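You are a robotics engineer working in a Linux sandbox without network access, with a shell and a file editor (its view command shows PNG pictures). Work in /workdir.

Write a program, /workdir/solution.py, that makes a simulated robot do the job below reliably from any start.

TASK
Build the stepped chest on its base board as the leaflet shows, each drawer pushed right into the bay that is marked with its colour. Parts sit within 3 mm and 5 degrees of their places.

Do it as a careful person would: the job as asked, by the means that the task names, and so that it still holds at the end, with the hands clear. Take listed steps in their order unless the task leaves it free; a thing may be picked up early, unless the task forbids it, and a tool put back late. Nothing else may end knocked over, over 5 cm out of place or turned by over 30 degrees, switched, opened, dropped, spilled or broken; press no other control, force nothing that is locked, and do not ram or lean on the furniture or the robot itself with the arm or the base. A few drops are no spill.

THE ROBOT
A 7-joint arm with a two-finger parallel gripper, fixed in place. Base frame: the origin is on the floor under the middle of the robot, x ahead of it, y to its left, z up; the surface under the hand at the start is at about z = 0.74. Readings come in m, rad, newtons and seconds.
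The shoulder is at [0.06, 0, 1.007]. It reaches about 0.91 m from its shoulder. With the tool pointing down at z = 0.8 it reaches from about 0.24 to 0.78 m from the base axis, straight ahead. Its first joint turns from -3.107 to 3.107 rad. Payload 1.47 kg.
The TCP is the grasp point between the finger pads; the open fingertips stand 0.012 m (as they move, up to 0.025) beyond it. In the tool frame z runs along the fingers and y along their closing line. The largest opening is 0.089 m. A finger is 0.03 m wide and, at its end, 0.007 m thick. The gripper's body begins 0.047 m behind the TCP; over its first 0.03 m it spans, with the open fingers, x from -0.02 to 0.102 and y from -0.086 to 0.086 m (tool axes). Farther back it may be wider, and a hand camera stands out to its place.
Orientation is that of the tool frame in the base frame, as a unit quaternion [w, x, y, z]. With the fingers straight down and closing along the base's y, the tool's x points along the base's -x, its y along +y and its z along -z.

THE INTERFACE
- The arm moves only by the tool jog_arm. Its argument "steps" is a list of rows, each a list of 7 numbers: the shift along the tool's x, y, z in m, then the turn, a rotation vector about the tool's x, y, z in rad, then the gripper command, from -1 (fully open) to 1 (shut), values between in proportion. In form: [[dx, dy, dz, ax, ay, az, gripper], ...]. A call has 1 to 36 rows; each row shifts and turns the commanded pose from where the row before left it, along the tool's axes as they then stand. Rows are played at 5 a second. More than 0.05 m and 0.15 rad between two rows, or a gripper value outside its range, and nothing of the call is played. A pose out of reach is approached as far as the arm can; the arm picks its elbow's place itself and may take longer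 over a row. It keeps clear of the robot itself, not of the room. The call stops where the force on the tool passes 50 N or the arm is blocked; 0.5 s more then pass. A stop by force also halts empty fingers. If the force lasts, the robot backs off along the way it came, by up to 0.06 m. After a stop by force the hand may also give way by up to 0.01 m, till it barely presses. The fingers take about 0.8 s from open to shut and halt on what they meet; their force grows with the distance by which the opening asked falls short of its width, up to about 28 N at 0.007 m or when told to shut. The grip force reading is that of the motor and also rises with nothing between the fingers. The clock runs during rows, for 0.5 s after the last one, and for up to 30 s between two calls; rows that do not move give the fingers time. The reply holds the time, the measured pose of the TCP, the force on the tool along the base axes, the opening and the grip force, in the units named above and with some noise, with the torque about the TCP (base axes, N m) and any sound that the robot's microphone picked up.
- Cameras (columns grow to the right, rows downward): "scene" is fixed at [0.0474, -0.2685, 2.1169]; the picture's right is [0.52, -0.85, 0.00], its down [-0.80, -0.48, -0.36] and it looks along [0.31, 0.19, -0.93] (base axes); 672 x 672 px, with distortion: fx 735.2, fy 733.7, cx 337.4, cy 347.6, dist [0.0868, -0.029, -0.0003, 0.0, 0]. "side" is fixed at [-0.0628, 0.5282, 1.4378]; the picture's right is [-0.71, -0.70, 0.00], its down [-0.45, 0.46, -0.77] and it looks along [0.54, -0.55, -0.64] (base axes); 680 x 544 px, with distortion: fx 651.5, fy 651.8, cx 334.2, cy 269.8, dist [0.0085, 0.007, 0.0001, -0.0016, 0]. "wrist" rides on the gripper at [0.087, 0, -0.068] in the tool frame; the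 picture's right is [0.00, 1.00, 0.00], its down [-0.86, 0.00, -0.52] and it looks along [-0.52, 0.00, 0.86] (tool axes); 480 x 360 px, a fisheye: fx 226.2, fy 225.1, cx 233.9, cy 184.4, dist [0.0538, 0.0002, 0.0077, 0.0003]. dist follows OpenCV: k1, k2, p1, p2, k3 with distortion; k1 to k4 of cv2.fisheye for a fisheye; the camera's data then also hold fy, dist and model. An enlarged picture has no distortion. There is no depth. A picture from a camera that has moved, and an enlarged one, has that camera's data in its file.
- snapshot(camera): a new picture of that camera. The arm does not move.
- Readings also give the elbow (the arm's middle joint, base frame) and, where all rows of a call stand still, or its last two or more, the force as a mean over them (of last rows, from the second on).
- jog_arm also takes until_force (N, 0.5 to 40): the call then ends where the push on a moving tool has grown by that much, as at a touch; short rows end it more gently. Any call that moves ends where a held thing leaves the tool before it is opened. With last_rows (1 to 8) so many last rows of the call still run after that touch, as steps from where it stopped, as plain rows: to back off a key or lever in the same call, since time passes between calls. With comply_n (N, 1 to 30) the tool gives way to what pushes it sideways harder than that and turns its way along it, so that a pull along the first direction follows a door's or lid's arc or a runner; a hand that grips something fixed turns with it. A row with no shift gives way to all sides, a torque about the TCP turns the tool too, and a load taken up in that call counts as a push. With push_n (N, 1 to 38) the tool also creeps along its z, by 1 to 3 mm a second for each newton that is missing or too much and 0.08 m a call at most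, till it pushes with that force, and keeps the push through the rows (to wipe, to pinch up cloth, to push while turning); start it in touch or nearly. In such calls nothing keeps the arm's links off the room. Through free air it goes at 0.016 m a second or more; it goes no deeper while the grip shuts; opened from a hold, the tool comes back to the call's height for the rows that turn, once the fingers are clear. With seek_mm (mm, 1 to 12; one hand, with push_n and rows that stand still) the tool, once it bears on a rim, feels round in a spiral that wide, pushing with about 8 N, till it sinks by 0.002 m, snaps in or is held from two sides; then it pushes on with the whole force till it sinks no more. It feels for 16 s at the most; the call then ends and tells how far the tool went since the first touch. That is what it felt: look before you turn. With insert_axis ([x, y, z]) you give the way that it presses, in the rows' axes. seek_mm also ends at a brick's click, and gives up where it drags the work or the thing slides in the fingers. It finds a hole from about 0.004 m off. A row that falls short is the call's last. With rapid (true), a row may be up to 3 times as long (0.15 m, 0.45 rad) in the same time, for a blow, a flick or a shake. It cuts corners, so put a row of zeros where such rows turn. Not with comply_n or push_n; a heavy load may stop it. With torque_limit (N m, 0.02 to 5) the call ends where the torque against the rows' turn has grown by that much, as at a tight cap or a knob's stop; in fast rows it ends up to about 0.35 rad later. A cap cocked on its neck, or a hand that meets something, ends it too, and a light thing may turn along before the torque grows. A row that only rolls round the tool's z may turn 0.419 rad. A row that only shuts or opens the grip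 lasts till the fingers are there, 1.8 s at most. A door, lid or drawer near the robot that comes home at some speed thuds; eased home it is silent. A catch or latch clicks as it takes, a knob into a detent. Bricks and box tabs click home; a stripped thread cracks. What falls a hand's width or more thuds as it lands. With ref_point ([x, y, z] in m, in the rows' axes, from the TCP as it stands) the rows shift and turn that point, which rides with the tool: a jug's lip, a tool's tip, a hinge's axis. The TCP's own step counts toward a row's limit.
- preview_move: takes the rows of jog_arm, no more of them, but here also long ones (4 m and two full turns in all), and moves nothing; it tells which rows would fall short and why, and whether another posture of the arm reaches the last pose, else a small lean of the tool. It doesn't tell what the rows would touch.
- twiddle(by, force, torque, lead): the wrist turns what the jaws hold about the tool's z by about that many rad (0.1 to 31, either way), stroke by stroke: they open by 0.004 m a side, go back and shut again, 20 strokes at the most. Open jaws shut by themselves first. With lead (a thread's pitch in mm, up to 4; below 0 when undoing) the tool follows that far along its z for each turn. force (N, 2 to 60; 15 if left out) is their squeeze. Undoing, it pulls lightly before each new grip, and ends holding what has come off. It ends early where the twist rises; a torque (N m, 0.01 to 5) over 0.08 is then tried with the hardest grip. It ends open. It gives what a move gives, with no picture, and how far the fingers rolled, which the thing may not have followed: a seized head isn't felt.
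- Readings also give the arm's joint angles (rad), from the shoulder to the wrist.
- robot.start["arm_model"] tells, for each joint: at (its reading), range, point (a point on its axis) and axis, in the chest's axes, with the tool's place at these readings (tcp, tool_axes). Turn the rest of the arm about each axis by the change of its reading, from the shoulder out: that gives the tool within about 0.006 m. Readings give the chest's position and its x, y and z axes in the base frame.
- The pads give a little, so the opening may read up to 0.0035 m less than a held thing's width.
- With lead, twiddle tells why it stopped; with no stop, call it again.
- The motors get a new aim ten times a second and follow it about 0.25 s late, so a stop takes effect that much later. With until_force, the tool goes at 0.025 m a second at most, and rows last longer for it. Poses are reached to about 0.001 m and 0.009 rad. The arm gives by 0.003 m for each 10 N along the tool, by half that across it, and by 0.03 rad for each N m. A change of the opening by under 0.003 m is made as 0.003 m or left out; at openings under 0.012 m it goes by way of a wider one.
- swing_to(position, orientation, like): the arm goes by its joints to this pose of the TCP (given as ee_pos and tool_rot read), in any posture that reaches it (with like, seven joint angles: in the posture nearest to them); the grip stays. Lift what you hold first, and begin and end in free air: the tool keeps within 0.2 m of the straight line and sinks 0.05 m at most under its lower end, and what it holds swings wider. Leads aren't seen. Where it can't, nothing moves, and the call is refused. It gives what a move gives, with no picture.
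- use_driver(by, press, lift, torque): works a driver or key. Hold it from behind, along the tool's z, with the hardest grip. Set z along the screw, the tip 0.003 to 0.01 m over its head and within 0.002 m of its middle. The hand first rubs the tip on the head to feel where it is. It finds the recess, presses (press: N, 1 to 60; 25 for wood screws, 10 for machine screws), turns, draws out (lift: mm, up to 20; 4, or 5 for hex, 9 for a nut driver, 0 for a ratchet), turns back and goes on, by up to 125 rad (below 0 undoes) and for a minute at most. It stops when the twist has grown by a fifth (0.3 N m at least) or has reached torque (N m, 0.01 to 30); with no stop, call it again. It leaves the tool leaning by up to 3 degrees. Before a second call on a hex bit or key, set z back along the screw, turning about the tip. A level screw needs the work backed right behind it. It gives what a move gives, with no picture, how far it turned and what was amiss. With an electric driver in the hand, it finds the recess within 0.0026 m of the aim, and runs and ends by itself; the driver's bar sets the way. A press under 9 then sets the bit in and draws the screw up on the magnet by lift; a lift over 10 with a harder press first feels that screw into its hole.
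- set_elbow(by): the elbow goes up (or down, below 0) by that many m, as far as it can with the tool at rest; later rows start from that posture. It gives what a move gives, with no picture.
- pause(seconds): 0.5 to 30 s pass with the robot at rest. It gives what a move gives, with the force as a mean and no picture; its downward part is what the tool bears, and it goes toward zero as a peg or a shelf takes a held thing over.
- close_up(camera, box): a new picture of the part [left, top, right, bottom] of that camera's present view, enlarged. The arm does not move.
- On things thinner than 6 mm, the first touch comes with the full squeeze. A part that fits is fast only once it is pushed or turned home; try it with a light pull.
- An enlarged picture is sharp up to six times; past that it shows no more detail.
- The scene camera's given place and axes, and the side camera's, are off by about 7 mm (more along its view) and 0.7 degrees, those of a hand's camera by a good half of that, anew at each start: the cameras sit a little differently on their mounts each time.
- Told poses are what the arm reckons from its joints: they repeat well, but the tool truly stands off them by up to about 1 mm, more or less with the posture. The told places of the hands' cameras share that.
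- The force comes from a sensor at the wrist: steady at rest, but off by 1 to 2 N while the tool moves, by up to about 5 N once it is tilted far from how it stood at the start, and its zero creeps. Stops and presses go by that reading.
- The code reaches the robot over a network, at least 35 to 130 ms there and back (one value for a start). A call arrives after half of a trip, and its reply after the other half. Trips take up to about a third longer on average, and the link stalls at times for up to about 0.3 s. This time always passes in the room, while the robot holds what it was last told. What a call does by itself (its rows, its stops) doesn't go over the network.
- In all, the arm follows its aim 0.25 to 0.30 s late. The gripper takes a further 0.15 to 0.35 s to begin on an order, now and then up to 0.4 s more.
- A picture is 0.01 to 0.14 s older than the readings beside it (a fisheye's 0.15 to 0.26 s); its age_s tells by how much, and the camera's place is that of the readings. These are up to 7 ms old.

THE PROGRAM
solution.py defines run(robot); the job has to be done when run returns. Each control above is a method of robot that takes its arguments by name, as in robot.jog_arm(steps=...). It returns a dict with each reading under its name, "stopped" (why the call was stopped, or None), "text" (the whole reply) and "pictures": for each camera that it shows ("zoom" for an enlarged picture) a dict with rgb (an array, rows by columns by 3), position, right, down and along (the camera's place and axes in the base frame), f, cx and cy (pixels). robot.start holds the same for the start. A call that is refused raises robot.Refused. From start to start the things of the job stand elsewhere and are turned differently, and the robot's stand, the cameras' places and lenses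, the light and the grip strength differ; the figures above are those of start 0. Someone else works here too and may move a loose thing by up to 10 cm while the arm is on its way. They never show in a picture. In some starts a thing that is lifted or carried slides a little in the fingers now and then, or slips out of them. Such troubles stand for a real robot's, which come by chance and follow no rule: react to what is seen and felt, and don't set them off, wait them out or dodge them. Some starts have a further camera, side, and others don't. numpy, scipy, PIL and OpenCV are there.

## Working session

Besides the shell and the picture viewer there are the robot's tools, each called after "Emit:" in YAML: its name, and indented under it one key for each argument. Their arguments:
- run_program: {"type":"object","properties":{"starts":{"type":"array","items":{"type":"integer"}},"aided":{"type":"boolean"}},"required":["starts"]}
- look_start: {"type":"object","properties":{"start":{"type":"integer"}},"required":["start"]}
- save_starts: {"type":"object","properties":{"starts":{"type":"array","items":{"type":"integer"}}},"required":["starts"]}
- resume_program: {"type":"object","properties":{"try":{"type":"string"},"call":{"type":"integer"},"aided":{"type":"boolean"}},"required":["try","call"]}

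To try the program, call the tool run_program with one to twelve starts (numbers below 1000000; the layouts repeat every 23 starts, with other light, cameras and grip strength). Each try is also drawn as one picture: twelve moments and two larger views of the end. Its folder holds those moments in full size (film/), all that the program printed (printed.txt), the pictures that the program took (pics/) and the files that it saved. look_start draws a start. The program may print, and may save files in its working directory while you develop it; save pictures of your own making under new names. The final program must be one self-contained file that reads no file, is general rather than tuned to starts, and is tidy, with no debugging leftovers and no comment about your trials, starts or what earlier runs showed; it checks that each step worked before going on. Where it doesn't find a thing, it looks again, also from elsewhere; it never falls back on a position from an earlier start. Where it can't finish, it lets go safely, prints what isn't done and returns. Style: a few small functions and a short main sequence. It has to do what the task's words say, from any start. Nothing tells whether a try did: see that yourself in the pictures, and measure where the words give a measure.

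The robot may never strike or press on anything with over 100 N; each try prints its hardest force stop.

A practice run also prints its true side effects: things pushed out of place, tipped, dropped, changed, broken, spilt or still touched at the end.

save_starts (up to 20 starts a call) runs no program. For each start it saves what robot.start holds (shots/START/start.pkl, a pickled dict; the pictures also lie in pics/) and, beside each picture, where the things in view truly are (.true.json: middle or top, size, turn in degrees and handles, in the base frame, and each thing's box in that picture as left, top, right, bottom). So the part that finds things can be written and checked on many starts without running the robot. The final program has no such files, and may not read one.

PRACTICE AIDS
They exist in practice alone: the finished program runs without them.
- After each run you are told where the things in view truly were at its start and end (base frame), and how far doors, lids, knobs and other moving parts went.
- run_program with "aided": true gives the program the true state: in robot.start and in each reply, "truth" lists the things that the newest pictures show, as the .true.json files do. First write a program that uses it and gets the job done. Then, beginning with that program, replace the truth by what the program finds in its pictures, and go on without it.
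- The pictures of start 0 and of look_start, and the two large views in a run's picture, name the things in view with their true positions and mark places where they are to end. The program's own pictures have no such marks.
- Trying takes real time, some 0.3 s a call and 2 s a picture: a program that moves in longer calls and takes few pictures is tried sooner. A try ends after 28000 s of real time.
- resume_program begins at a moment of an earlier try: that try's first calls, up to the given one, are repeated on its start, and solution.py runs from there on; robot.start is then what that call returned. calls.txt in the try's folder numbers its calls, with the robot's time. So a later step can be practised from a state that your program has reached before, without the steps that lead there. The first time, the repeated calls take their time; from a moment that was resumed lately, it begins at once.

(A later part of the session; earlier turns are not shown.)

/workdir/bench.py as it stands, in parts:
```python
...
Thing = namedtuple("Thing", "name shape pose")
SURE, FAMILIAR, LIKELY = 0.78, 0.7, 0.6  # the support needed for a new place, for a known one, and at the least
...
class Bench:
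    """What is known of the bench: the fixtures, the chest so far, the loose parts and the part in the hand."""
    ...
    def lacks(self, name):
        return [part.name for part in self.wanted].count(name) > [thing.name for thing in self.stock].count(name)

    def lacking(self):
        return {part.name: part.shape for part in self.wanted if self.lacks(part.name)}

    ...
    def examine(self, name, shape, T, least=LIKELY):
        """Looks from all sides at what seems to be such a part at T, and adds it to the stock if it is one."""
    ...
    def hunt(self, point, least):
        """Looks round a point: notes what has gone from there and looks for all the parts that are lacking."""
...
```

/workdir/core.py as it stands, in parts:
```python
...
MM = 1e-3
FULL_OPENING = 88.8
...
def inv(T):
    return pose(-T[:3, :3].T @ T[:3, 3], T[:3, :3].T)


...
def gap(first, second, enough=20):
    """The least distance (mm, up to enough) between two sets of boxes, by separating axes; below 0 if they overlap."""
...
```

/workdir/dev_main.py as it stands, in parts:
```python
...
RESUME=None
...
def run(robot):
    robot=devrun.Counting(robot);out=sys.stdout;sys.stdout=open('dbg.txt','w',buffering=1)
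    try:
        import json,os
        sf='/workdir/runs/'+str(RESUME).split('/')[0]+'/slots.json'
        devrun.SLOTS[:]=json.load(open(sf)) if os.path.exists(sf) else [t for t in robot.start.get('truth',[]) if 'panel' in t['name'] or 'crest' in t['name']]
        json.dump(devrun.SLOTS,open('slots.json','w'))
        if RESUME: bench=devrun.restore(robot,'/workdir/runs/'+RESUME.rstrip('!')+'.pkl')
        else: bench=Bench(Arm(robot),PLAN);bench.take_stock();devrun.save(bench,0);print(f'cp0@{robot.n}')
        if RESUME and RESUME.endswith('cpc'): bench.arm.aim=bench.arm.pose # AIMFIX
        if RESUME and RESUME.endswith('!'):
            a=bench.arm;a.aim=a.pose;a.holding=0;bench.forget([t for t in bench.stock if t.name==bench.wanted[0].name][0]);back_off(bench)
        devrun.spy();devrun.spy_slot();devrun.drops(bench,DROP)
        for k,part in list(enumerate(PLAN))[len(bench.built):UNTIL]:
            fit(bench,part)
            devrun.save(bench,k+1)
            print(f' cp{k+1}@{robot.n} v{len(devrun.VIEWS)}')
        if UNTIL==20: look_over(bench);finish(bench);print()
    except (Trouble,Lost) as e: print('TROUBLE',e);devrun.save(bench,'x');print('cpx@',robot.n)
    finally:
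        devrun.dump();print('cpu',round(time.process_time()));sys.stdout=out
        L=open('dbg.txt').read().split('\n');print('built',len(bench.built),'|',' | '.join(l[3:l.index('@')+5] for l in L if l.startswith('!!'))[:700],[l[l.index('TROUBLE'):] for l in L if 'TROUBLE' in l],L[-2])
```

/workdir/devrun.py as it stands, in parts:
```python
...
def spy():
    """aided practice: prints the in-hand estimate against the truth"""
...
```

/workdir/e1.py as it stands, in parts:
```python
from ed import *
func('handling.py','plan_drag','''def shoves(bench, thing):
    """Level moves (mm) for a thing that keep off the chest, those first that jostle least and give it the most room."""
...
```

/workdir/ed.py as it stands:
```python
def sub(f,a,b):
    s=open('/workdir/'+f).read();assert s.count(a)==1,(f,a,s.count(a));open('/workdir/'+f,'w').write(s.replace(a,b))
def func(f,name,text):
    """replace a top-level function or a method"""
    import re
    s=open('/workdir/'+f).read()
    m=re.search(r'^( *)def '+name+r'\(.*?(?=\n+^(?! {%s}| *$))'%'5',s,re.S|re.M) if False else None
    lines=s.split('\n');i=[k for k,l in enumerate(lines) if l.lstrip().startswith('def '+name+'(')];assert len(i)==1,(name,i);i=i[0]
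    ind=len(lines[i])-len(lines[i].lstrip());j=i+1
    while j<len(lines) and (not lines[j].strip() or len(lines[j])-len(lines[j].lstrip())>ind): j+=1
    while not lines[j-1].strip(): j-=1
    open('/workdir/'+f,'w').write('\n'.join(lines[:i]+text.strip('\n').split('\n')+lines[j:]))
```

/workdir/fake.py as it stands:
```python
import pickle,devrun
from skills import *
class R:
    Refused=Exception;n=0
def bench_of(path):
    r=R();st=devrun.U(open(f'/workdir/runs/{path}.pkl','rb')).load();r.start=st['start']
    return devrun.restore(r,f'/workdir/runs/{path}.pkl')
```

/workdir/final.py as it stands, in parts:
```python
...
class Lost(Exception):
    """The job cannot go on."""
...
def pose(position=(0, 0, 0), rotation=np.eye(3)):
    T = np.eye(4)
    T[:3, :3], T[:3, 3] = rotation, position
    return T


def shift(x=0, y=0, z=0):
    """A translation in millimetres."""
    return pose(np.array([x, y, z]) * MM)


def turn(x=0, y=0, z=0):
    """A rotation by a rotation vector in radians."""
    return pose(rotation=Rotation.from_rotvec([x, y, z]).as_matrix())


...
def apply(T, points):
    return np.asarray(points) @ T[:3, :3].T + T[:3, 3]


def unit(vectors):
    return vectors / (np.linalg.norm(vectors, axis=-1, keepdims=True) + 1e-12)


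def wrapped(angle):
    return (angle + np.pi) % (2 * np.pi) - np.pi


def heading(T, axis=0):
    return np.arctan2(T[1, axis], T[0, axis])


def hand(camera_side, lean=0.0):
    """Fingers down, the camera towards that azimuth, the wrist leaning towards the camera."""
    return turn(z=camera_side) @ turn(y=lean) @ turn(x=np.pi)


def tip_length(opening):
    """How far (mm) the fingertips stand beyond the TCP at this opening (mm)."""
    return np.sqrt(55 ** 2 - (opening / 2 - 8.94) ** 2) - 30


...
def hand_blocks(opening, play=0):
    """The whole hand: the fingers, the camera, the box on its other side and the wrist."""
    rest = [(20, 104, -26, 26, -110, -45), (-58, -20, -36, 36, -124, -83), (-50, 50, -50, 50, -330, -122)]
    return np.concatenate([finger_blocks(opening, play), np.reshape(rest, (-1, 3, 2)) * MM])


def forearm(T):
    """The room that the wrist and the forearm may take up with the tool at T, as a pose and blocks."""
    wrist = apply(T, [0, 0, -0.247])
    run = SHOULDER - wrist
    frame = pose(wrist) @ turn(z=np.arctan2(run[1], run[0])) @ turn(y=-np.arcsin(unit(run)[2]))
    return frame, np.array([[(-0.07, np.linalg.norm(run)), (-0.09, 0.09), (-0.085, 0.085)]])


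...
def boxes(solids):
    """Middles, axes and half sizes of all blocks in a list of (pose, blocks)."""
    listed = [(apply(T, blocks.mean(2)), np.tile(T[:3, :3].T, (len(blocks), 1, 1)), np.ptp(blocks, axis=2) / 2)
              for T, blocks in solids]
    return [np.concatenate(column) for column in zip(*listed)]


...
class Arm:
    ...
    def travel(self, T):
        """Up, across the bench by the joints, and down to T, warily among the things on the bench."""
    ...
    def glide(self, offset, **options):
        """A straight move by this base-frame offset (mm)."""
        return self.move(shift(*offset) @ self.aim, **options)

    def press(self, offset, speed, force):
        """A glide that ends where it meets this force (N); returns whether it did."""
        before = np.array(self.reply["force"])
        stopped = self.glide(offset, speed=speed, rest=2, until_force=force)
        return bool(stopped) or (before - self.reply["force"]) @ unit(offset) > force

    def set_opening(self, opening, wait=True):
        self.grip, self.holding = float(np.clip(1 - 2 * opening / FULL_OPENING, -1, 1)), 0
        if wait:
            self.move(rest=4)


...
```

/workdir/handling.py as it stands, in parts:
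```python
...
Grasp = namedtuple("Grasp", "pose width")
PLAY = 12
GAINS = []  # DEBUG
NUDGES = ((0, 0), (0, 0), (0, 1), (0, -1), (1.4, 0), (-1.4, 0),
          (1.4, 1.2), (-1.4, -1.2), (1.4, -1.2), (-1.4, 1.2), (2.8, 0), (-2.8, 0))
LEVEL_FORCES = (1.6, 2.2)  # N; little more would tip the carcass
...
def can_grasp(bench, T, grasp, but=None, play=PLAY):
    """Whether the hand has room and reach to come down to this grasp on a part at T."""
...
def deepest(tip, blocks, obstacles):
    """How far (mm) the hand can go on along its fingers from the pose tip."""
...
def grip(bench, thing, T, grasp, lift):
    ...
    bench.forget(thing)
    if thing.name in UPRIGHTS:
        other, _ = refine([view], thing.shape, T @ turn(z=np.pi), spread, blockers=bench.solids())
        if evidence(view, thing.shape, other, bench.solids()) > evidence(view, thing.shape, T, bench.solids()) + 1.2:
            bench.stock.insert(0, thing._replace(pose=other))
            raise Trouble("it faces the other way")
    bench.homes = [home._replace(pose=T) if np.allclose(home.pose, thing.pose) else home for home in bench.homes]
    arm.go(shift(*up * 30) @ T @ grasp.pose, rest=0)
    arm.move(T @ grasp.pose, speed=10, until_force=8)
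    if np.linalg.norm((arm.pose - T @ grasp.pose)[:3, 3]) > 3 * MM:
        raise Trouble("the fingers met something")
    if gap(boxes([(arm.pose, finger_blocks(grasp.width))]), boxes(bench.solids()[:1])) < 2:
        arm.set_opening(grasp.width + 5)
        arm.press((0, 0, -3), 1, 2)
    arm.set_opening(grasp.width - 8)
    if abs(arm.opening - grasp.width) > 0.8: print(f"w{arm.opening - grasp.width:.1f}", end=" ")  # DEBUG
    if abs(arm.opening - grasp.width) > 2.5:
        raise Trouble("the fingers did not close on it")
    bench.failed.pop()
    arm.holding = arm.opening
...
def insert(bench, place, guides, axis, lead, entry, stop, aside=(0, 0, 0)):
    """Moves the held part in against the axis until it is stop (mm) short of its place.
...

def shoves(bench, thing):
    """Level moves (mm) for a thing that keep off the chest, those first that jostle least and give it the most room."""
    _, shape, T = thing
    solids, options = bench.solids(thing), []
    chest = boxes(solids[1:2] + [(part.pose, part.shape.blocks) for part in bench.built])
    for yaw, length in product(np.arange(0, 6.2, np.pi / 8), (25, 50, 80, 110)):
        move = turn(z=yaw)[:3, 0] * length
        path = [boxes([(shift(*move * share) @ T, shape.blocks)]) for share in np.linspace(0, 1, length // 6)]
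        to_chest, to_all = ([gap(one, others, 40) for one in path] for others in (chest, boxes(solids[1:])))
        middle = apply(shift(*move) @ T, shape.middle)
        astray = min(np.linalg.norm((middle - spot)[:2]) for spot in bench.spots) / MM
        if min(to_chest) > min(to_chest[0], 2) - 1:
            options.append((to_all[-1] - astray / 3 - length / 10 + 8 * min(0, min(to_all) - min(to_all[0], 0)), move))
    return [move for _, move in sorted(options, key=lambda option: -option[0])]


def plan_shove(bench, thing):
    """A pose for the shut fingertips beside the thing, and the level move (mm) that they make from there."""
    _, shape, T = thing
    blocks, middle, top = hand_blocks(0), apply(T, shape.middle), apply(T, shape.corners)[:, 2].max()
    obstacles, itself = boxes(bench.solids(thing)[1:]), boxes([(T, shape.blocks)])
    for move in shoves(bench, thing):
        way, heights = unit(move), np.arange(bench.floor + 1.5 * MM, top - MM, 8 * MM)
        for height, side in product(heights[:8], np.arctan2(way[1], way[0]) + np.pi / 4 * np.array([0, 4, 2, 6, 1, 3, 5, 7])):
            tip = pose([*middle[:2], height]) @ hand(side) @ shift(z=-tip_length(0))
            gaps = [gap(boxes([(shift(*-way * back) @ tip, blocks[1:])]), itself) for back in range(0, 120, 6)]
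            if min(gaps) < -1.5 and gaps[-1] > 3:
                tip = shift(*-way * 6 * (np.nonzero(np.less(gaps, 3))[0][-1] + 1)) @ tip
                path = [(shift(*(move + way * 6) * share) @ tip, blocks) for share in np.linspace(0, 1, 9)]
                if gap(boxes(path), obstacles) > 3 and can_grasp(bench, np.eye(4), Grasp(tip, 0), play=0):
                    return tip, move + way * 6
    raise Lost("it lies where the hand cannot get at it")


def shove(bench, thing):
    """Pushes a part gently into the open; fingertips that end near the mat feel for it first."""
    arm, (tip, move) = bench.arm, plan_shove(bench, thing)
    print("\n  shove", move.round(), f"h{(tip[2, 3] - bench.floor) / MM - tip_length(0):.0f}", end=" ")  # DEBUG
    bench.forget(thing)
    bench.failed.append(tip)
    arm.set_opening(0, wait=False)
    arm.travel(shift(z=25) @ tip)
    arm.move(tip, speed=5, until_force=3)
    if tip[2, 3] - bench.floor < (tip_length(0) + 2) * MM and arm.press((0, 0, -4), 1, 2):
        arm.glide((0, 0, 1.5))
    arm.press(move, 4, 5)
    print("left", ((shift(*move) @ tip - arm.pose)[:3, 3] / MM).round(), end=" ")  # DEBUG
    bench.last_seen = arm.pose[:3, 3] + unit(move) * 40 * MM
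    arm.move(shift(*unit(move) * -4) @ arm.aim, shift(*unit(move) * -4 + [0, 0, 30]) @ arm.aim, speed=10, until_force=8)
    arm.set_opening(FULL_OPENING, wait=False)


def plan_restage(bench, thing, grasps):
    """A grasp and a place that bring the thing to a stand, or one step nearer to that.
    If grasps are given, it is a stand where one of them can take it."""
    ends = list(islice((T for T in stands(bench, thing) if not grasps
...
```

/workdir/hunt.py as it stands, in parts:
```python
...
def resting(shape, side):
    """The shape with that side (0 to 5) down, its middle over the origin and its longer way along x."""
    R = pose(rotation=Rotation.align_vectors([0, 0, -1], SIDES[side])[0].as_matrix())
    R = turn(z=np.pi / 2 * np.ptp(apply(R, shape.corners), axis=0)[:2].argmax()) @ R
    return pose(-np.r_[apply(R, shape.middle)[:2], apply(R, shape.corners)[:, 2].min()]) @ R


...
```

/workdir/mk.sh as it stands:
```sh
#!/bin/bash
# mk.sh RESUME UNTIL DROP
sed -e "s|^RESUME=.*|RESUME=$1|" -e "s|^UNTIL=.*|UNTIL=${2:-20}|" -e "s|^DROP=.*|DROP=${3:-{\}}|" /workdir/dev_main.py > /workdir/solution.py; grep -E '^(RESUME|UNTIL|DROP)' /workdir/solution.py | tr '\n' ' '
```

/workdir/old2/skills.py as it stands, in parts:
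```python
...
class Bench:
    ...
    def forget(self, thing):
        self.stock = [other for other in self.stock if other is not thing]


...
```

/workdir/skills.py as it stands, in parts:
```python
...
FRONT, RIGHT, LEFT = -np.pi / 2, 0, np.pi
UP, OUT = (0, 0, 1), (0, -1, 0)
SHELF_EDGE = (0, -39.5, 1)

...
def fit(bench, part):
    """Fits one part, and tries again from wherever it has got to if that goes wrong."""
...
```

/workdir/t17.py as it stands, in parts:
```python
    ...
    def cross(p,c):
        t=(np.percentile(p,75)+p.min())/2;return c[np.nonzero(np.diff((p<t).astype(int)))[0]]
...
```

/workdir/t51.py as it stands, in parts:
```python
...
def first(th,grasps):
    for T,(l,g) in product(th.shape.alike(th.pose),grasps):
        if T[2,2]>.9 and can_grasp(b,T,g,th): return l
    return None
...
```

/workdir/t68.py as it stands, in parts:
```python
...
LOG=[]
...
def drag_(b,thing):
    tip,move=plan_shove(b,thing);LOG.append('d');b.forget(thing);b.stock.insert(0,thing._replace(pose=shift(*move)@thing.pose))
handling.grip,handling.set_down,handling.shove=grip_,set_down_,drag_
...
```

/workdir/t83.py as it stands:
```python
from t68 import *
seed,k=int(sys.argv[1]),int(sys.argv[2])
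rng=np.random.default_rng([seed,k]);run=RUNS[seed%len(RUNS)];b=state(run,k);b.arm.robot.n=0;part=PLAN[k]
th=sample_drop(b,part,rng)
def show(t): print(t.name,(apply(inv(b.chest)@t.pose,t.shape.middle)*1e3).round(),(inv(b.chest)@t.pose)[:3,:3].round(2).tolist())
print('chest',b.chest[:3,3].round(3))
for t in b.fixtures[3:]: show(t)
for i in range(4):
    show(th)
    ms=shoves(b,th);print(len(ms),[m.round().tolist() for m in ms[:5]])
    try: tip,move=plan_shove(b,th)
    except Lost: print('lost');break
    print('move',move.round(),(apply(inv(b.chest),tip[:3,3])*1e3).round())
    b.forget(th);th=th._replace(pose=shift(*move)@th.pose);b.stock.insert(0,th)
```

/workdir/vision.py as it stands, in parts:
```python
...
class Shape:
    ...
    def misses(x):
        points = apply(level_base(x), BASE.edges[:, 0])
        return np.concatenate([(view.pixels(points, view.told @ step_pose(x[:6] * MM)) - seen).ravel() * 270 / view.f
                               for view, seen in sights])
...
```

View /workdir/runs/060_start42/film.png

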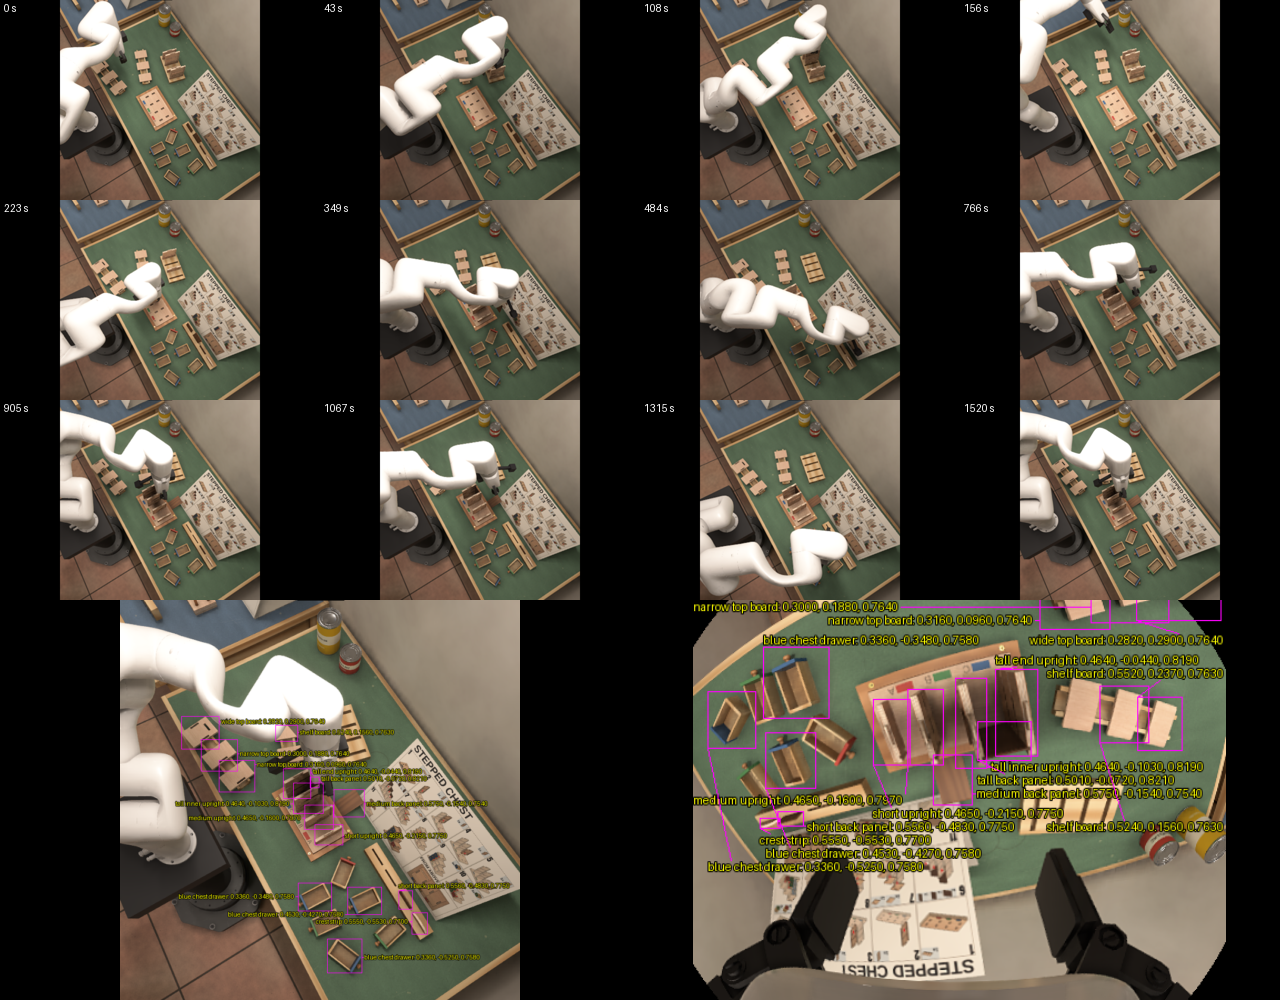

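```bash
cd /workdir && python3 - <<'EOF'
from ed import *
func('handling.py','shoves','''def shoves(bench, thing):
    """Level moves (mm) for a thing that keep off the chest, those first that jostle least and give the hand most room."""
    _, shape, T = thing
    solids, options = bench.solids(thing), []
    chest, others = boxes(solids[1:2] + [(part.pose, part.shape.blocks) for part in bench.built]), boxes(solids[1:])
    for yaw, length in product(np.arange(0, 6.2, np.pi / 8), (25, 50, 80, 110, 150)):
        move = turn(z=yaw)[:3, 0] * length
        path = [boxes([(shift(*move * share) @ T, shape.blocks)]) for share in np.linspace(0, 1, length // 6)]
        to_chest, to_all = ([gap(one, some, 40) for one in path] for some in (chest, others))
        middle = apply(shift(*move) @ T, shape.middle)
        room = to_all[-1] + gap(boxes([(pose(middle), HAND_ROOM)]), others, 40)
        astray = min(np.linalg.norm((middle - spot)[:2]) for spot in bench.spots) / MM
        if min(to_chest) > min(to_chest[0], 2) - 1:
            options.append((room - astray / 4 - length / 10 + 8 * min(0, min(to_all) - min(to_all[0], 0)), move))
    return [move for _, move in sorted(options, key=lambda option: -option[0])]
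''')
func('handling.py','plan_shove','''def plan_shove(bench, thing):
    """A pose for the shut fingertips low beside the thing, and the level move (mm) that they make from there."""
    _, shape, T = thing
    blocks, middle, lowest = hand_blocks(0), apply(T, shape.middle), apply(T, shape.corners)[:, 2].min()
    obstacles, itself = boxes(bench.solids(thing)[1:]), boxes([(T, shape.blocks)])
    heights = np.unique(np.maximum(np.linspace(lowest, middle[2] - 2 * MM, 4), bench.floor + 1.5 * MM))
    for move in shoves(bench, thing):
        way, sides = unit(move), np.arctan2(move[1], move[0]) + np.pi / 4 * np.array([2, 6, 0, 4, 1, 3, 5, 7])
        for aside, height, side in product((0, 6, -6, 12, -12, 20, -20), heights, sides):
            tip = shift(*np.cross(way, UP) * aside) @ pose([*middle[:2], height]) @ hand(side) @ shift(z=-tip_length(0))
            if gap(boxes([(tip, blocks)]), obstacles) < 3 or gap(boxes([(tip, blocks[1:])]), itself) > -2:
                continue
            clear = (back for back in range(6, 120, 6) if gap(boxes([(shift(*-way * back) @ tip, blocks)]), itself) > 3)
            tip = shift(*-way * next(clear, 120)) @ tip
            path = [(shift(*(move + way * 6) * share) @ tip, blocks) for share in np.linspace(0, 1, 11)]
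            if gap(boxes(path), obstacles) > 3 and can_grasp(bench, np.eye(4), Grasp(tip, 0), play=0):
                return tip, move + way * 6
    raise Lost("it lies where the hand cannot get at it")
''')
sub('handling.py','''PLAY = 12
''','''PLAY = 12
UP, OUT = (0, 0, 1), (0, -1, 0)
HAND_ROOM = np.array([[(-55, 55), (-55, 55), (60, 250)]]) * MM
''')
sub('skills.py','''UP, OUT = (0, 0, 1), (0, -1, 0)
''','')
sub('handling.py','''speed=10, until_force=8)
    arm.set_opening(FULL_OPENING, wait=False)
''','''speed=10, until_force=8)
    arm.set_opening(FULL_OPENING, wait=False)
    bench.hunt(bench.last_seen, LIKELY)
''')
EOF
cat > t84.py <<'EOF'
from t68 import *
import devrun
b=bench_of(sys.argv[1]);b.find=lambda name:[t for t in b.stock if t.name==name];b.arm.robot.n=0;b.failed=[]
part=b.wanted[0];print(part.name)
if len(sys.argv)>2: b.stock[0]=b.stock[0]._replace(pose=b.chest@shift(*eval(sys.argv[2]))@inv(b.chest)@b.stock[0].pose)
ps=plan_shove
def drag_(b,thing):
    tip,move=ps(b,thing);LOG.append('d');b.forget(thing);b.stock.insert(0,thing._replace(pose=shift(*move)@thing.pose))
    print('   tip',(apply(inv(b.chest),tip[:3,3])*1e3).round()-[0,0,24-18],'side',round(wrapped(heading(inv(b.chest)@tip)),1),'move',(move@b.chest[:3,:3]).round())
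handling.shove=drag_
for _ in range(5):
    t=time.process_time()
    try: part.fit(b,part,b.chest@shift(*part.place))
    except Done: print('ok');break
    except Restaged: pass
    except Lost as e: print('LOST',e);break
    th=b.stock[0];print(LOG,(apply(inv(b.chest)@th.pose,th.shape.middle)*1e3).round(),th.pose[2,:3].round(2),round(time.process_time()-t))
EOF
export OMP_NUM_THREADS=1; (python3 t84.py 060_start42/cpx > /tmp/a.txt 2>&1 &); python3 t84.py 058_start41/cpx; sleep 10; cat /tmp/a.txt; python3 t83.py 13 19 | tail -12
```

```text
tall end upright
   tip [-253.  102.   34.] side -2.0 move [ 29. -12.   0.]
['d'] [-164.   65.   18.] [-0.9  0.2  0.4] 7
   tip [-98.  65.  22.] side -1.6 move [-31.  -0.   0.]
['d', 'd'] [-195.   65.   18.] [-0.9  0.2  0.4] 7
   tip [-291.   65.    2.] side -1.6 move [31.  0.  0.]
['d', 'd', 'd'] [-164.   65.   18.] [-0.9  0.2  0.4] 7
   tip [-98.  65.  22.] side -1.6 move [-31.  -0.   0.]
['d', 'd', 'd', 'd'] [-195.   65.   18.] [-0.9  0.2  0.4] 7
   tip [-291.   65.    2.] side -1.6 move [31.  0.  0.]
['d', 'd', 'd', 'd', 'd'] [-164.   65.   18.] [-0.9  0.2  0.4] 6
medium back panel
LOST it lies where the hand cannot get at it
crest strip [-45.  92. -15.] [[-0.94, 0.0, -0.34], [0.34, 0.0, -0.94], [-0.0, -1.0, -0.0]]
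49 [[0.0, 150.0, 0.0], [25.0, 0.0, 0.0], [42.0, 102.0, 0.0], [31.0, 74.0, 0.0], [23.0, 10.0, 0.0]]
move [  0. 156.   0.] [ -9. 112.   8.]
crest strip [-201.   92.  -15.] [[-0.94, 0.0, -0.34], [0.34, 0.0, -0.94], [-0.0, -1.0, -0.0]]
75 [[23.0, 10.0, 0.0], [18.0, -18.0, 0.0], [23.0, -10.0, 0.0], [25.0, 0.0, 0.0], [18.0, 18.0, 0.0]]
move [22. 22.  0.] [-163.   63.    8.]
crest strip [-223.  114.  -15.] [[-0.94, 0.0, -0.34], [0.34, 0.0, -0.94], [-0.0, -1.0, -0.0]]
77 [[-0.0, -25.0, 0.0], [10.0, 23.0, 0.0], [-10.0, -23.0, 0.0], [19.0, 46.0, 0.0], [0.0, 25.0, 0.0]]
move [ -0. -31.   0.] [-271.  114.    8.]
crest strip [-192.  114.  -15.] [[-0.94, 0.0, -0.34], [0.34, 0.0, -0.94], [-0.0, -1.0, -0.0]]
74 [[0.0, 25.0, 0.0], [10.0, 23.0, 0.0], [-10.0, 23.0, 0.0], [-23.0, -10.0, 0.0], [0.0, 50.0, 0.0]]
move [ 0. 31.  0.] [-144.  114.    8.]
```

```bash
cd /workdir && cat > t85.py <<'EOF'
from t68 import *
b=bench_of('060_start42/cpx');th=b.stock[0];blocks=hand_blocks(0)
L=[f for f in b.fixtures if f.name=='leaflet'][0];print('leaflet',(apply(inv(b.chest),L.pose[:3,3])*1e3).round())
for y in range(92,125,4):
  row=[]
  for h in (1.5,8):
    for side in (0,np.pi):
      tip=b.chest@shift(66,y,-18+h)@hand(side)@shift(z=-tip_length(0))
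      g=[(gap(boxes([(tip@shift(0),blocks)]),boxes([(o.pose,o.shape.blocks)])),o.name[:7]) for o in b.fixtures[1:]+b.built+b.stock[1:]]
      f=gap(boxes([forearm(tip)]),boxes(b.solids(th)))
      row.append(f'{min(g)[0]:.0f} {min(g)[1]} f{f:.0f}')
  print(y,row)
print([ (m@b.chest[:3,:3]).round()[:2].tolist() for m in shoves(b,th)[:8]])
EOF
OMP_NUM_THREADS=1 python3 t85.py
```

```text
leaflet [238. 138. -18.]
92 ['5 short u f20', '5 short u f20', '5 short u f20', '5 short u f20']
96 ['8 leaflet f20', '8 leaflet f20', '9 short u f20', '9 short u f20']
100 ['4 leaflet f19', '4 leaflet f19', '7 leaflet f20', '7 leaflet f20']
104 ['0 leaflet f16', '0 leaflet f16', '3 leaflet f18', '3 leaflet f18']
108 ['-3 leaflet f13', '-3 leaflet f13', '-0 leaflet f15', '-0 leaflet f15']
112 ['-7 leaflet f10', '-7 leaflet f10', '-4 leaflet f12', '-4 leaflet f12']
116 ['-10 leaflet f7', '-10 leaflet f7', '-7 leaflet f9', '-7 leaflet f9']
120 ['-14 leaflet f3', '-14 leaflet f3', '-11 leaflet f5', '-11 leaflet f5']
124 ['-18 leaflet f0', '-18 leaflet f0', '-15 leaflet f2', '-15 leaflet f2']
[[-150.0, 0.0], [-110.0, 0.0], [-80.0, 0.0], [23.0, -10.0], [110.0, -0.0], [80.0, -0.0], [50.0, -0.0], [-50.0, 0.0]]
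```

```bash
cd /workdir && python3 - <<'EOF'
from ed import *
sub('handling.py','product((0, 6, -6, 12, -12, 20, -20), heights, sides)','product(sorted(np.arange(-20, 21, 2.5), key=abs), heights, sides)')
sub('handling.py','obstacles) < 3 or gap(boxes([(tip, blocks[1:])])','obstacles) < 1.5 or gap(boxes([(tip, blocks[1:])])')
sub('handling.py','gap(boxes(path), obstacles) > 3 and can_grasp','gap(boxes(path), obstacles) > 1.5 and can_grasp')
EOF
export OMP_NUM_THREADS=1; (python3 t84.py 060_start42/cpx "(-10,1,2)" > /tmp/a.txt 2>&1 &); python3 t84.py 060_start42/cpx; sleep 5; cat /tmp/a.txt
```

```text
medium back panel
   tip [ 72. 107.  13.] side 3.1 move [-156.    0.    0.]
['d'] [-132.  110.   -3.] [ 0.  -0.9  0.3] 6

  restage w52 lean 0.20 1.05 to [213.  93.  29.] [-0. -0.  1.] @0 ['d', 'S'] [213.  93.  29.] [-0. -0.  1.] 1
ok
medium back panel
   tip [ 62. 108.  15.] side 3.1 move [-116.    0.    0.]
['d'] [-102.  111.   -1.] [ 0.  -0.9  0.3] 6

  restage w52 lean 0.20 1.05 to [213.  93.  29.] [-0. -0.  1.] @0 ['d', 'S'] [213.  93.  29.] [-0. -0.  1.] 1
ok
```

```bash
cd /workdir && python3 - <<'EOF'
from ed import *
sub('handling.py','np.linspace(lowest, middle[2] - 2 * MM, 4)','np.linspace(lowest, middle[2] - 4 * MM, 4)')
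EOF
OMP_NUM_THREADS=1 python3 t84.py 060_start42/cpx "(-10,1,2)"; ./mk.sh "'058_start42/cp5!'" 6
```

```text
medium back panel
   tip [ 62. 106.   9.] side 3.1 move [-116.    0.    0.]
['d'] [-102.  111.   -1.] [ 0.  -0.9  0.3] 7

  restage w52 lean 0.20 1.05 to [213.  93.  29.] [-0. -0.  1.] @0 ['d', 'S'] [213.  93.  29.] [-0. -0.  1.] 1
ok
RESUME='058_start42/cp5!' UNTIL=6 DROP={} 
```

Emit:
resume_program:
  try: "058_start42"
  call: 302

```text
start 42: the program ran to its end; ended at 1935 s after 766 calls; force stops 0; side effects: none; picture: runs/061_start42/film.png
truly, at the start (base frame, m): tall end upright middle [0.692, 0.076, 0.819], turned -103.0 degrees; tall inner upright middle [0.67, -0.023, 0.819], turned -103.0 degrees; medium upright middle [0.703, 0.123, 0.797], turned -103.0 degrees; short upright middle [0.681, 0.027, 0.775], turned -103.0 degrees; tall back panel middle [0.557, -0.413, 0.807], turned -90.0 degrees; medium back panel middle [0.558, -0.343, 0.787], turned -90.0 degrees; short back panel middle [0.557, -0.483, 0.775], turned -90.0 degrees; wide top board middle [0.282, 0.29, 0.764], turned -80.0 degrees; narrow top board middle [0.3, 0.188, 0.764], turned -80.0 degrees; narrow top board middle [0.316, 0.096, 0.764], turned -80.0 degrees; crest strip middle [0.556, -0.553, 0.77], turned -90.0 degrees; blue chest drawer middle [0.453, -0.427, 0.758], turned -96.0 degrees; shelf board middle [0.552, 0.237, 0.763], turned -109.0 degrees; blue chest drawer middle [0.336, -0.348, 0.758], turned -93.0 degrees; shelf board middle [0.524, 0.156, 0.763], turned -109.0 degrees; blue chest drawer middle [0.336, -0.525, 0.758], turned 24.0 degrees
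truly, at the end (base frame, m): tall end upright middle [0.464, -0.044, 0.819], turned -90.0 degrees; tall inner upright middle [0.464, -0.103, 0.819], turned -90.0 degrees; medium upright middle [0.465, -0.16, 0.797], turned -90.0 degrees; short upright middle [0.465, -0.215, 0.775], turned -90.0 degrees; tall back panel middle [0.501, -0.072, 0.821], turned 90.0 degrees; medium back panel middle [0.579, -0.146, 0.742], turned -87.0 degrees; short back panel middle [0.556, -0.483, 0.775], turned -91.0 degrees; wide top board middle [0.282, 0.29, 0.764], turned -80.0 degrees; narrow top board middle [0.3, 0.188, 0.764], turned -80.0 degrees; narrow top board middle [0.316, 0.096, 0.764], turned -80.0 degrees; crest strip middle [0.555, -0.553, 0.77], turned -91.0 degrees; blue chest drawer middle [0.453, -0.427, 0.758], turned -96.0 degrees; shelf board middle [0.552, 0.237, 0.763], turned -109.0 degrees; blue chest drawer middle [0.336, -0.348, 0.758], turned -93.0 degrees; shelf board middle [0.524, 0.156, 0.763], turned -109.0 degrees; blue chest drawer middle [0.336, -0.525, 0.758], turned 24.0 degrees
built 5 |  ['TROUBLE the medium back panel could not be found'] cpu 341
```

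```bash
cd /workdir; sed -e 's/exam \(-\?[0-9]\.[0-9][0-9] \)*/ex /g' runs/061_start42/dbg.txt | cut -c1-330 | head -20
```

```text
hunt0 0.71 ex [ 13. 110.   0.] [0.02, 0.94, 0.34] hunt1 0.93 ex [ 14. 111.  -1.] [0.0, -0.92, 0.39] 
  shove [  0. 116.   0.] h13 left [ 0. -1.  0.] hunt2 0.90 ex [ -2. 113. -16.] [0.01, -1.0, 0.01] flat 0.94 
  shove [-12. -29.   0.] h1 left [ -6. -12.  -2.] hunt3 0.98 ex [ -2. 113. -15.] [-0.01, -1.0, -0.01] flat 0.90 
  shove [-12. -29.   0.] h1 left [ -5. -11.  -2.] hunt4 0.95 ex [  3. 114. -15.] [0.02, 1.0, 0.01] flat 0.88 
  shove [-12. -29.   0.] h1 left [ -6. -13.  -2.] hunt5 0.88 ex [ 10. 113. -16.] [0.02, -1.0, 0.01] flat 0.89 
  shove [-12. -29.   0.] h1 left [ -8. -16.  -2.] hunt6 0.49 hunt7 0.42 hunt8 0.40 hunt9 0.55 hunt10 0.56 ex [213.  93.  34.] [0.03, 0.04, -1.0] hunt11 0.45 hunt12 0.37 hunt13 0.53 hunt14 0.59 hunt15 0.32 hunt16 0.33 hunt17 0.39 hunt18 0.42 hunt19 0.00 hunt20 0.43 hunt21 0.46 hunt22 0.46 hunt23 0.43 hunt24 0.42 hunt25 0.52 hunt2
cpx@ 766
cpu 341
```

```bash
cd /workdir && python3 - <<'EOF'
from ed import *
func('handling.py','plan_shove','''def touches(bench, thing, move):
    """Poses of the shut fingertips from which this move takes the thing along, each with the force (N) that they bear
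    down with: low beside the thing, or else on top of it."""
    _, shape, T = thing
    blocks, way, corners = hand_blocks(0), unit(move), apply(T, shape.corners)
    obstacles, itself, middle = boxes(bench.solids(thing)[1:]), boxes([(T, shape.blocks)]), corners.mean(0)
    heights = np.unique(np.maximum(np.linspace(corners[:, 2].min(), middle[2] - 4 * MM, 4), bench.floor + 1.5 * MM))
    hands = [hand(np.arctan2(way[1], way[0]) + np.pi / 4 * k) @ shift(z=-tip_length(0)) for k in (2, 6, 0, 4, 1, 3, 5, 7)]
    for aside, height, attitude in product(sorted(range(-15, 16, 3), key=abs), heights, hands):
        tip = shift(*np.cross(way, UP) * aside) @ pose([*middle[:2], height]) @ attitude
        if gap(boxes([(tip, blocks)]), obstacles) > 1.5 and gap(boxes([(tip, blocks[1:])]), itself) < -2:
            backed = (shift(*-way * back) @ tip for back in range(6, 120, 6))
            for tip in islice((P for P in backed if gap(boxes([(P, blocks)]), itself) > 3), 1):
                yield tip, 0
    for ahead, aside, attitude in product((0.15, 0.3, 0), (0, 0.15, -0.15, 0.3, -0.3), hands):
        spot = shape.middle + (way * ahead + np.cross(way, UP) * aside) @ T[:3, :3] * np.ptp(shape.corners, axis=0)
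        tip = pose([*apply(T, spot)[:2], corners[:, 2].max() + 2 * MM]) @ attitude
        yield tip @ shift(z=deepest(tip, blocks, itself)), 4


def plan_shove(bench, thing):
    """A touch and a level move (mm) for which the hand has room, even if bearing down takes it off the thing."""
    blocks, obstacles = hand_blocks(0), boxes(bench.solids(thing)[1:])
    lowest = apply(thing.pose, thing.shape.corners)[:, 2].min() + tip_length(0) * MM
    for move in shoves(bench, thing):
        for tip, force in touches(bench, thing, move):
            sinking = [0, 0, (lowest - tip[2, 3]) / MM + 1.5] if force else [0, 0, 0]
            path = [(shift(*move * share + sunk) @ tip, blocks) for share in np.linspace(0, 1, 11) for sunk in (0, sinking)]
            if gap(boxes(path), obstacles) > 1.5 and can_grasp(bench, np.eye(4), Grasp(tip, 0), thing, play=0):
                return tip, force, move
    raise Lost("it lies where the hand cannot get at it")
''')
func('handling.py','shove','''def shove(bench, thing):
    """Pushes or draws a part gently into the open and looks for it there; fingertips near the mat feel for it first."""
    arm, (tip, force, move) = bench.arm, plan_shove(bench, thing)
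    print("\\n  shove", move.round(), force, f"h{(tip[2, 3] - bench.floor) / MM - tip_length(0):.0f}", end=" ")  # DEBUG
    bench.forget(thing)
    bench.failed.append(tip)
    arm.set_opening(0, wait=False)
    arm.travel(shift(z=25) @ tip)
    arm.move(tip, speed=5, until_force=3)
    if (force or tip[2, 3] - bench.floor < (tip_length(0) + 2) * MM) and arm.press((0, 0, -5), 1, 2) and not force:
        arm.glide((0, 0, 1.5))
    arm.glide(move, speed=4, **{"push_n": force} if force else {"until_force": 5})
    print("left", ((shift(*move) @ tip - arm.pose)[:3, 3] / MM).round(), end=" ")  # DEBUG
    bench.last_seen = (arm.pose[:3, 3] + apply(thing.pose, thing.shape.middle)) / 2
    arm.move(shift(*unit(move) * -3 + [0, 0, 3]) @ arm.aim, shift(*unit(move) * -3 + [0, 0, 30]) @ arm.aim, until_force=8)
    arm.set_opening(FULL_OPENING, wait=False)
    bench.hunt(bench.last_seen, LIKELY)
    if bench.lacks(thing.name):
        bench.examine(*thing)
''')
sub('handling.py','(25, 50, 80, 110, 150)','(30, 55, 85, 115, 150)')
sub('t68.py','tip,move=plan_shove(b,thing);LOG.append(\'d\')','tip,f,move=plan_shove(b,thing);LOG.append("d" if f else "p")')
sub('t84.py','tip,move=ps(b,thing);LOG.append(\'d\')','tip,f,move=ps(b,thing);LOG.append("d" if f else "p")')
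sub('t84.py','''ps=plan_shove''','''if len(sys.argv)>3:
    nm=part.name;b.stock=[t for t in b.stock if t.name!=nm];x,y,yaw=eval(sys.argv[3]);b.stock.insert(0,Thing(nm,part.shape,b.chest@shift(x,y,-18)@turn(z=yaw)@resting(part.shape,1)))
ps=plan_shove''')
sub('dev_main.py','''        devrun.spy();''','''        if RESUME:
            hunt_=bench.hunt;misses=[0]
            def limited(*a):
                hunt_(*a);misses[0]=(misses[0]+1)*bool(bench.lacking())
                if misses[0]>3: raise Lost('dev: too many hunts')
            bench.hunt=limited
        devrun.spy();''')
EOF
export OMP_NUM_THREADS=1; (python3 t84.py 060_start42/cpx "(-10,1,2)" > /tmp/a.txt 2>&1; python3 t84.py 058_start41/cpx >> /tmp/a.txt 2>&1) & python3 t84.py 060_start42/cpx "(0,0,0)" "(-2,113,1.57)";  python3 t84.py 060_start42/cpx "(0,0,0)" "(18,113,1.57)"; python3 t84.py 060_start42/cpx "(0,0,0)" "(60,100,0)"; wait; cat /tmp/a.txt
```

```text
medium back panel
   tip [-12. 106.   5.] side 2.7 move [-51.  21.   0.]
['d'] [-53. 134. -16.] [ 0. -1.  0.] 7

  restage w52 lean 0.01 0.01 to [-300.  -50.  -16.] [ 0. -1.  0.] @0 ['d', 'L'] [-300.  -50.  -16.] [ 0. -1.  0.] 5

  restage w52 lean 0.40 1.16 to [213.  93.  29.] [ 0. -0. -1.] @0 ['d', 'L', 'S'] [213.  93.  29.] [ 0. -0. -1.] 1
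ok
medium back panel
   tip [  0. 111.   5.] side -2.8 move [-78.  33.   0.]
['d'] [-60. 146. -16.] [ 0. -1.  0.] 8

  restage w52 lean 0.01 0.01 to [-300.  -50.  -16.] [ 0. -1.  0.] @0 ['d', 'L'] [-300.  -50.  -16.] [ 0. -1.  0.] 6

  restage w52 lean 0.40 1.16 to [213.  93.  29.] [ 0. -0. -1.] @0 ['d', 'L', 'S'] [213.  93.  29.] [ 0. -0. -1.] 1
ok
medium back panel
   tip [ 72. 100.   5.] side -1.6 move [55. -0.  0.]
['d'] [115. 100. -16.] [ 0. -1.  0.] 8

  restage w82 lean 0.01 0.01 to [-300.  -50.  -16.] [ 0. -1.  0.] @0 ['d', 'L'] [-300.  -50.  -16.] [ 0. -1.  0.] 6

  restage w52 lean 0.40 1.16 to [213.  93.  29.] [ 0. -0. -1.] @0 ['d', 'L', 'S'] [213.  93.  29.] [ 0. -0. -1.] 1
ok
medium back panel
   tip [ 62. 108.  13.] side 3.1 move [-115.    0.    0.]
['p'] [-101.  111.   -1.] [ 0.  -0.9  0.3] 7

  restage w52 lean 0.20 1.05 to [213.  93.  29.] [-0. -0.  1.] @0 ['p', 'S'] [213.  93.  29.] [-0. -0.  1.] 1
ok
tall end upright
   tip [-253.  102.   32.] side -2.0 move [ 28. -11.   0.]
['p'] [-165.   65.   18.] [-0.9  0.2  0.4] 6
   tip [-99.  65.  21.] side -1.6 move [-30.  -0.   0.]
['p', 'p'] [-195.   65.   18.] [-0.9  0.2  0.4] 7
   tip [-291.   65.    2.] side -1.6 move [30.  0.  0.]
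['p', 'p', 'p'] [-165.   65.   18.] [-0.9  0.2  0.4] 7
   tip [-99.  65.  21.] side -1.6 move [-30.  -0.   0.]
['p', 'p', 'p', 'p'] [-195.   65.   18.] [-0.9  0.2  0.4] 7
   tip [-291.   65.    2.] side -1.6 move [30.  0.  0.]
['p', 'p', 'p', 'p', 'p'] [-165.   65.   18.] [-0.9  0.2  0.4] 7
```

```bash
cd /workdir && python3 - <<'EOF'
from ed import *
sub('handling.py','''            if gap(boxes(path), obstacles) > 1.5 and can_grasp(bench, np.eye(4), Grasp(tip, 0), thing, play=0):
''','''            if gap(boxes(path), obstacles) > 1.5 and can_grasp(bench, tip, Grasp(np.eye(4), 0), force and thing, 0):
''')
EOF
OMP_NUM_THREADS=1 python3 t84.py 060_start42/cpx "(0,0,0)" "(-2,113,1.57)" | head -3; ./mk.sh "'058_start42/cp5!'" 6
```

```text
medium back panel
   tip [-12. 106.   5.] side 2.7 move [-51.  21.   0.]
['d'] [-53. 134. -16.] [ 0. -1.  0.] 7
RESUME='058_start42/cp5!' UNTIL=6 DROP={} 
```

Emit:
resume_program:
  try: "058_start42"
  call: 302

```text
start 42: the program crashed; ended at 994 s after 242 calls; force stops 0; side effects: none; picture: runs/062_start42/film.png
truly, at the start (base frame, m): tall end upright middle [0.692, 0.076, 0.819], turned -103.0 degrees; tall inner upright middle [0.67, -0.023, 0.819], turned -103.0 degrees; medium upright middle [0.703, 0.123, 0.797], turned -103.0 degrees; short upright middle [0.681, 0.027, 0.775], turned -103.0 degrees; tall back panel middle [0.557, -0.413, 0.807], turned -90.0 degrees; medium back panel middle [0.558, -0.343, 0.787], turned -90.0 degrees; short back panel middle [0.557, -0.483, 0.775], turned -90.0 degrees; wide top board middle [0.282, 0.29, 0.764], turned -80.0 degrees; narrow top board middle [0.3, 0.188, 0.764], turned -80.0 degrees; narrow top board middle [0.316, 0.096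, 0.764], turned -80.0 degrees; crest strip middle [0.556, -0.553, 0.77], turned -90.0 degrees; blue chest drawer middle [0.453, -0.427, 0.758], turned -96.0 degrees; shelf board middle [0.552, 0.237, 0.763], turned -109.0 degrees; blue chest drawer middle [0.336, -0.348, 0.758], turned -93.0 degrees; shelf board middle [0.524, 0.156, 0.763], turned -109.0 degrees; blue chest drawer middle [0.336, -0.525, 0.758], turned 24.0 degrees
truly, at the end (base frame, m): tall end upright middle [0.464, -0.044, 0.819], turned -90.0 degrees; tall inner upright middle [0.465, -0.103, 0.819], turned -90.0 degrees; medium upright middle [0.465, -0.16, 0.797], turned -90.0 degrees; short upright middle [0.465, -0.215, 0.775], turned -90.0 degrees; tall back panel middle [0.501, -0.072, 0.821], turned 90.0 degrees; medium back panel middle [0.502, -0.129, 0.799], turned -90.0 degrees; short back panel middle [0.555, -0.483, 0.775], turned -90.0 degrees; wide top board middle [0.282, 0.29, 0.764], turned -80.0 degrees; narrow top board middle [0.3, 0.188, 0.764], turned -80.0 degrees; narrow top board middle [0.316, 0.096, 0.764], turned -80.0 degrees; crest strip middle [0.555, -0.553, 0.77], turned -90.0 degrees; blue chest drawer middle [0.453, -0.427, 0.758], turned -96.0 degrees; shelf board middle [0.552, 0.237, 0.763], turned -109.0 degrees; blue chest drawer middle [0.336, -0.348, 0.758], turned -93.0 degrees; shelf board middle [0.524, 0.156, 0.763], turned -109.0 degrees; blue chest drawer middle [0.336, -0.525, 0.758], turned 24.0 degrees
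built 6 |  []     G [0. 0. 0.] held 0.88 exam 0.51 0.51 0.51 0.52 0.46 0.86 [212.  91.  29.] [-0.01, 0.03, 1.0] medium ba 0.91 c19h0 held 0.94 held 0.85 ok 0.74 1.0 cpu 80
Traceback (most recent call last):
  File "solution.py", line 29, in run
    devrun.save(bench,k+1)
    ~~~~~~~~~~~^^^^^^^^^^^
  File "/workdir/devrun.py", line 57, in save
    P(open(f'cp{tag}.pkl','wb')).dump(st)
    ~~~~~~~~~~~~~~~~~~~~~~~~~~~~~~~~~^^^^
AttributeError: Can't get local object 'run.<locals>.limited'
```

```bash
cd /workdir; sed -e 's/exam \(-\?[0-9]\.[0-9][0-9] \)*/ex /g' runs/062_start42/dbg.txt | cut -c1-330 | head -20
```

```text
hunt0 0.72 ex [ 14. 109.   3.] [-0.01, -0.96, 0.27] hunt1 0.92 ex [ 14. 111.  -1.] [-0.01, -0.92, 0.39] 
  shove [  0. 115.   0.] 0 h8 left [ 1. -1.  0.] hunt2 0.90 ex [ -3. 112. -16.] [-0.01, -1.0, -0.01] flat 0.93 
  shove [21. 51.  0.] 4 h5 left [-0. -1.  1.] hunt3 0.88 ex [-44. 129. -15.] [-0.01, -1.0, -0.0] flat 0.91 
  restage w52 lean 0.01 0.01 to [-300.  -50.  -16.] [ 0. -1.  0.] @138 medium ba 0.95 c18h40 held 0.97 room -1.6 held 0.94 left 1.8 [0. 0. 0.] ex [-301.  -50.  -15.] [0.01, -1.0, 0.0] flat 0.95 
  restage w52 lean 0.40 1.16 to [213.  93.  29.] [-0. -0.  1.] @177 medium ba 0.93 c36h40 held 1.00 
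    G [0. 0. 0.] held 0.88 ex [212.  91.  29.] [-0.01, 0.03, 1.0] medium ba 0.91 c19h0 held 0.94 held 0.85 ok 0.74 1.0 cpu 80
```

```bash
cd /workdir && python3 - <<'EOF'
from ed import *
sub('dev_main.py','''            hunt_=bench.hunt;misses=[0]
            def limited(*a):
                hunt_(*a);misses[0]''','''            hunt_=Bench.hunt;misses=[0]
            def limited(*a):
                hunt_(*a);misses[0]''')
sub('dev_main.py','bench.hunt=limited','Bench.hunt=limited')
sub('dev_main.py','''bench.forget([t for t in bench.stock if t.name==bench.wanted[0].name][0]);''','''bench.forget([t for t in bench.stock if t.name==bench.wanted[0].name][0]);''')
EOF
sed -n 15,20p runs/058_start40/dbg.txt | cut -c1-200; ./mk.sh "'058_start40/cp7!'" 8
```

```text
!! medium back panel: the arm did not arrive (out of reach) @320 w4.1 [219. -34.  91.] c3h0 held 0.64 held 0.43 exam 0.30 0.31 0.31 0.31 0.26 0.34 [223. -50.  29.] [-0.54, 0.04, 0.84] hunt4 0.81 exam 
  restage w4 lean 0.60 0.97 to [225. 106.  29.] [-0. -0.  1.] @378 medium ba 0.94 c33h40long held 0.86 SLID 0.95 g1.9 [-0.1 -0.1  1.9 -1.3  8.6 -0.5] 
    G [ 0.3  0.2 -0. ] held 0.98 exam 0.75 0.76 0.75 0.76 0.55 0.50 [226. 106.  31.] [-0.02, 0.01, 1.0] medium ba 0.90 c20h0 held 0.84 held 0.94 left 128.8 [0. 0. 1.] held 0.86 held 0.94 left 128.3 [-
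short bac 0.80 c21h0 held 0.74 SLID 0.95 g3.1 [ 2.6 -0.1  0.  -0.1  2.1  3.3] held 0.95 ok 0.94 0.4  cp7@566 v122
narrow to 1.00 c19h80 
!! narrow top board: DROPPED @579 w0.0 [ 77.  63. 127.] hunt5 0.83 exam 0.88 0.89 0.68 0.69 0.89 0.88 [102. -16.  22.] [-0.9, -0.0, 0.44] 
RESUME='058_start40/cp7!' UNTIL=8 DROP={} 
```

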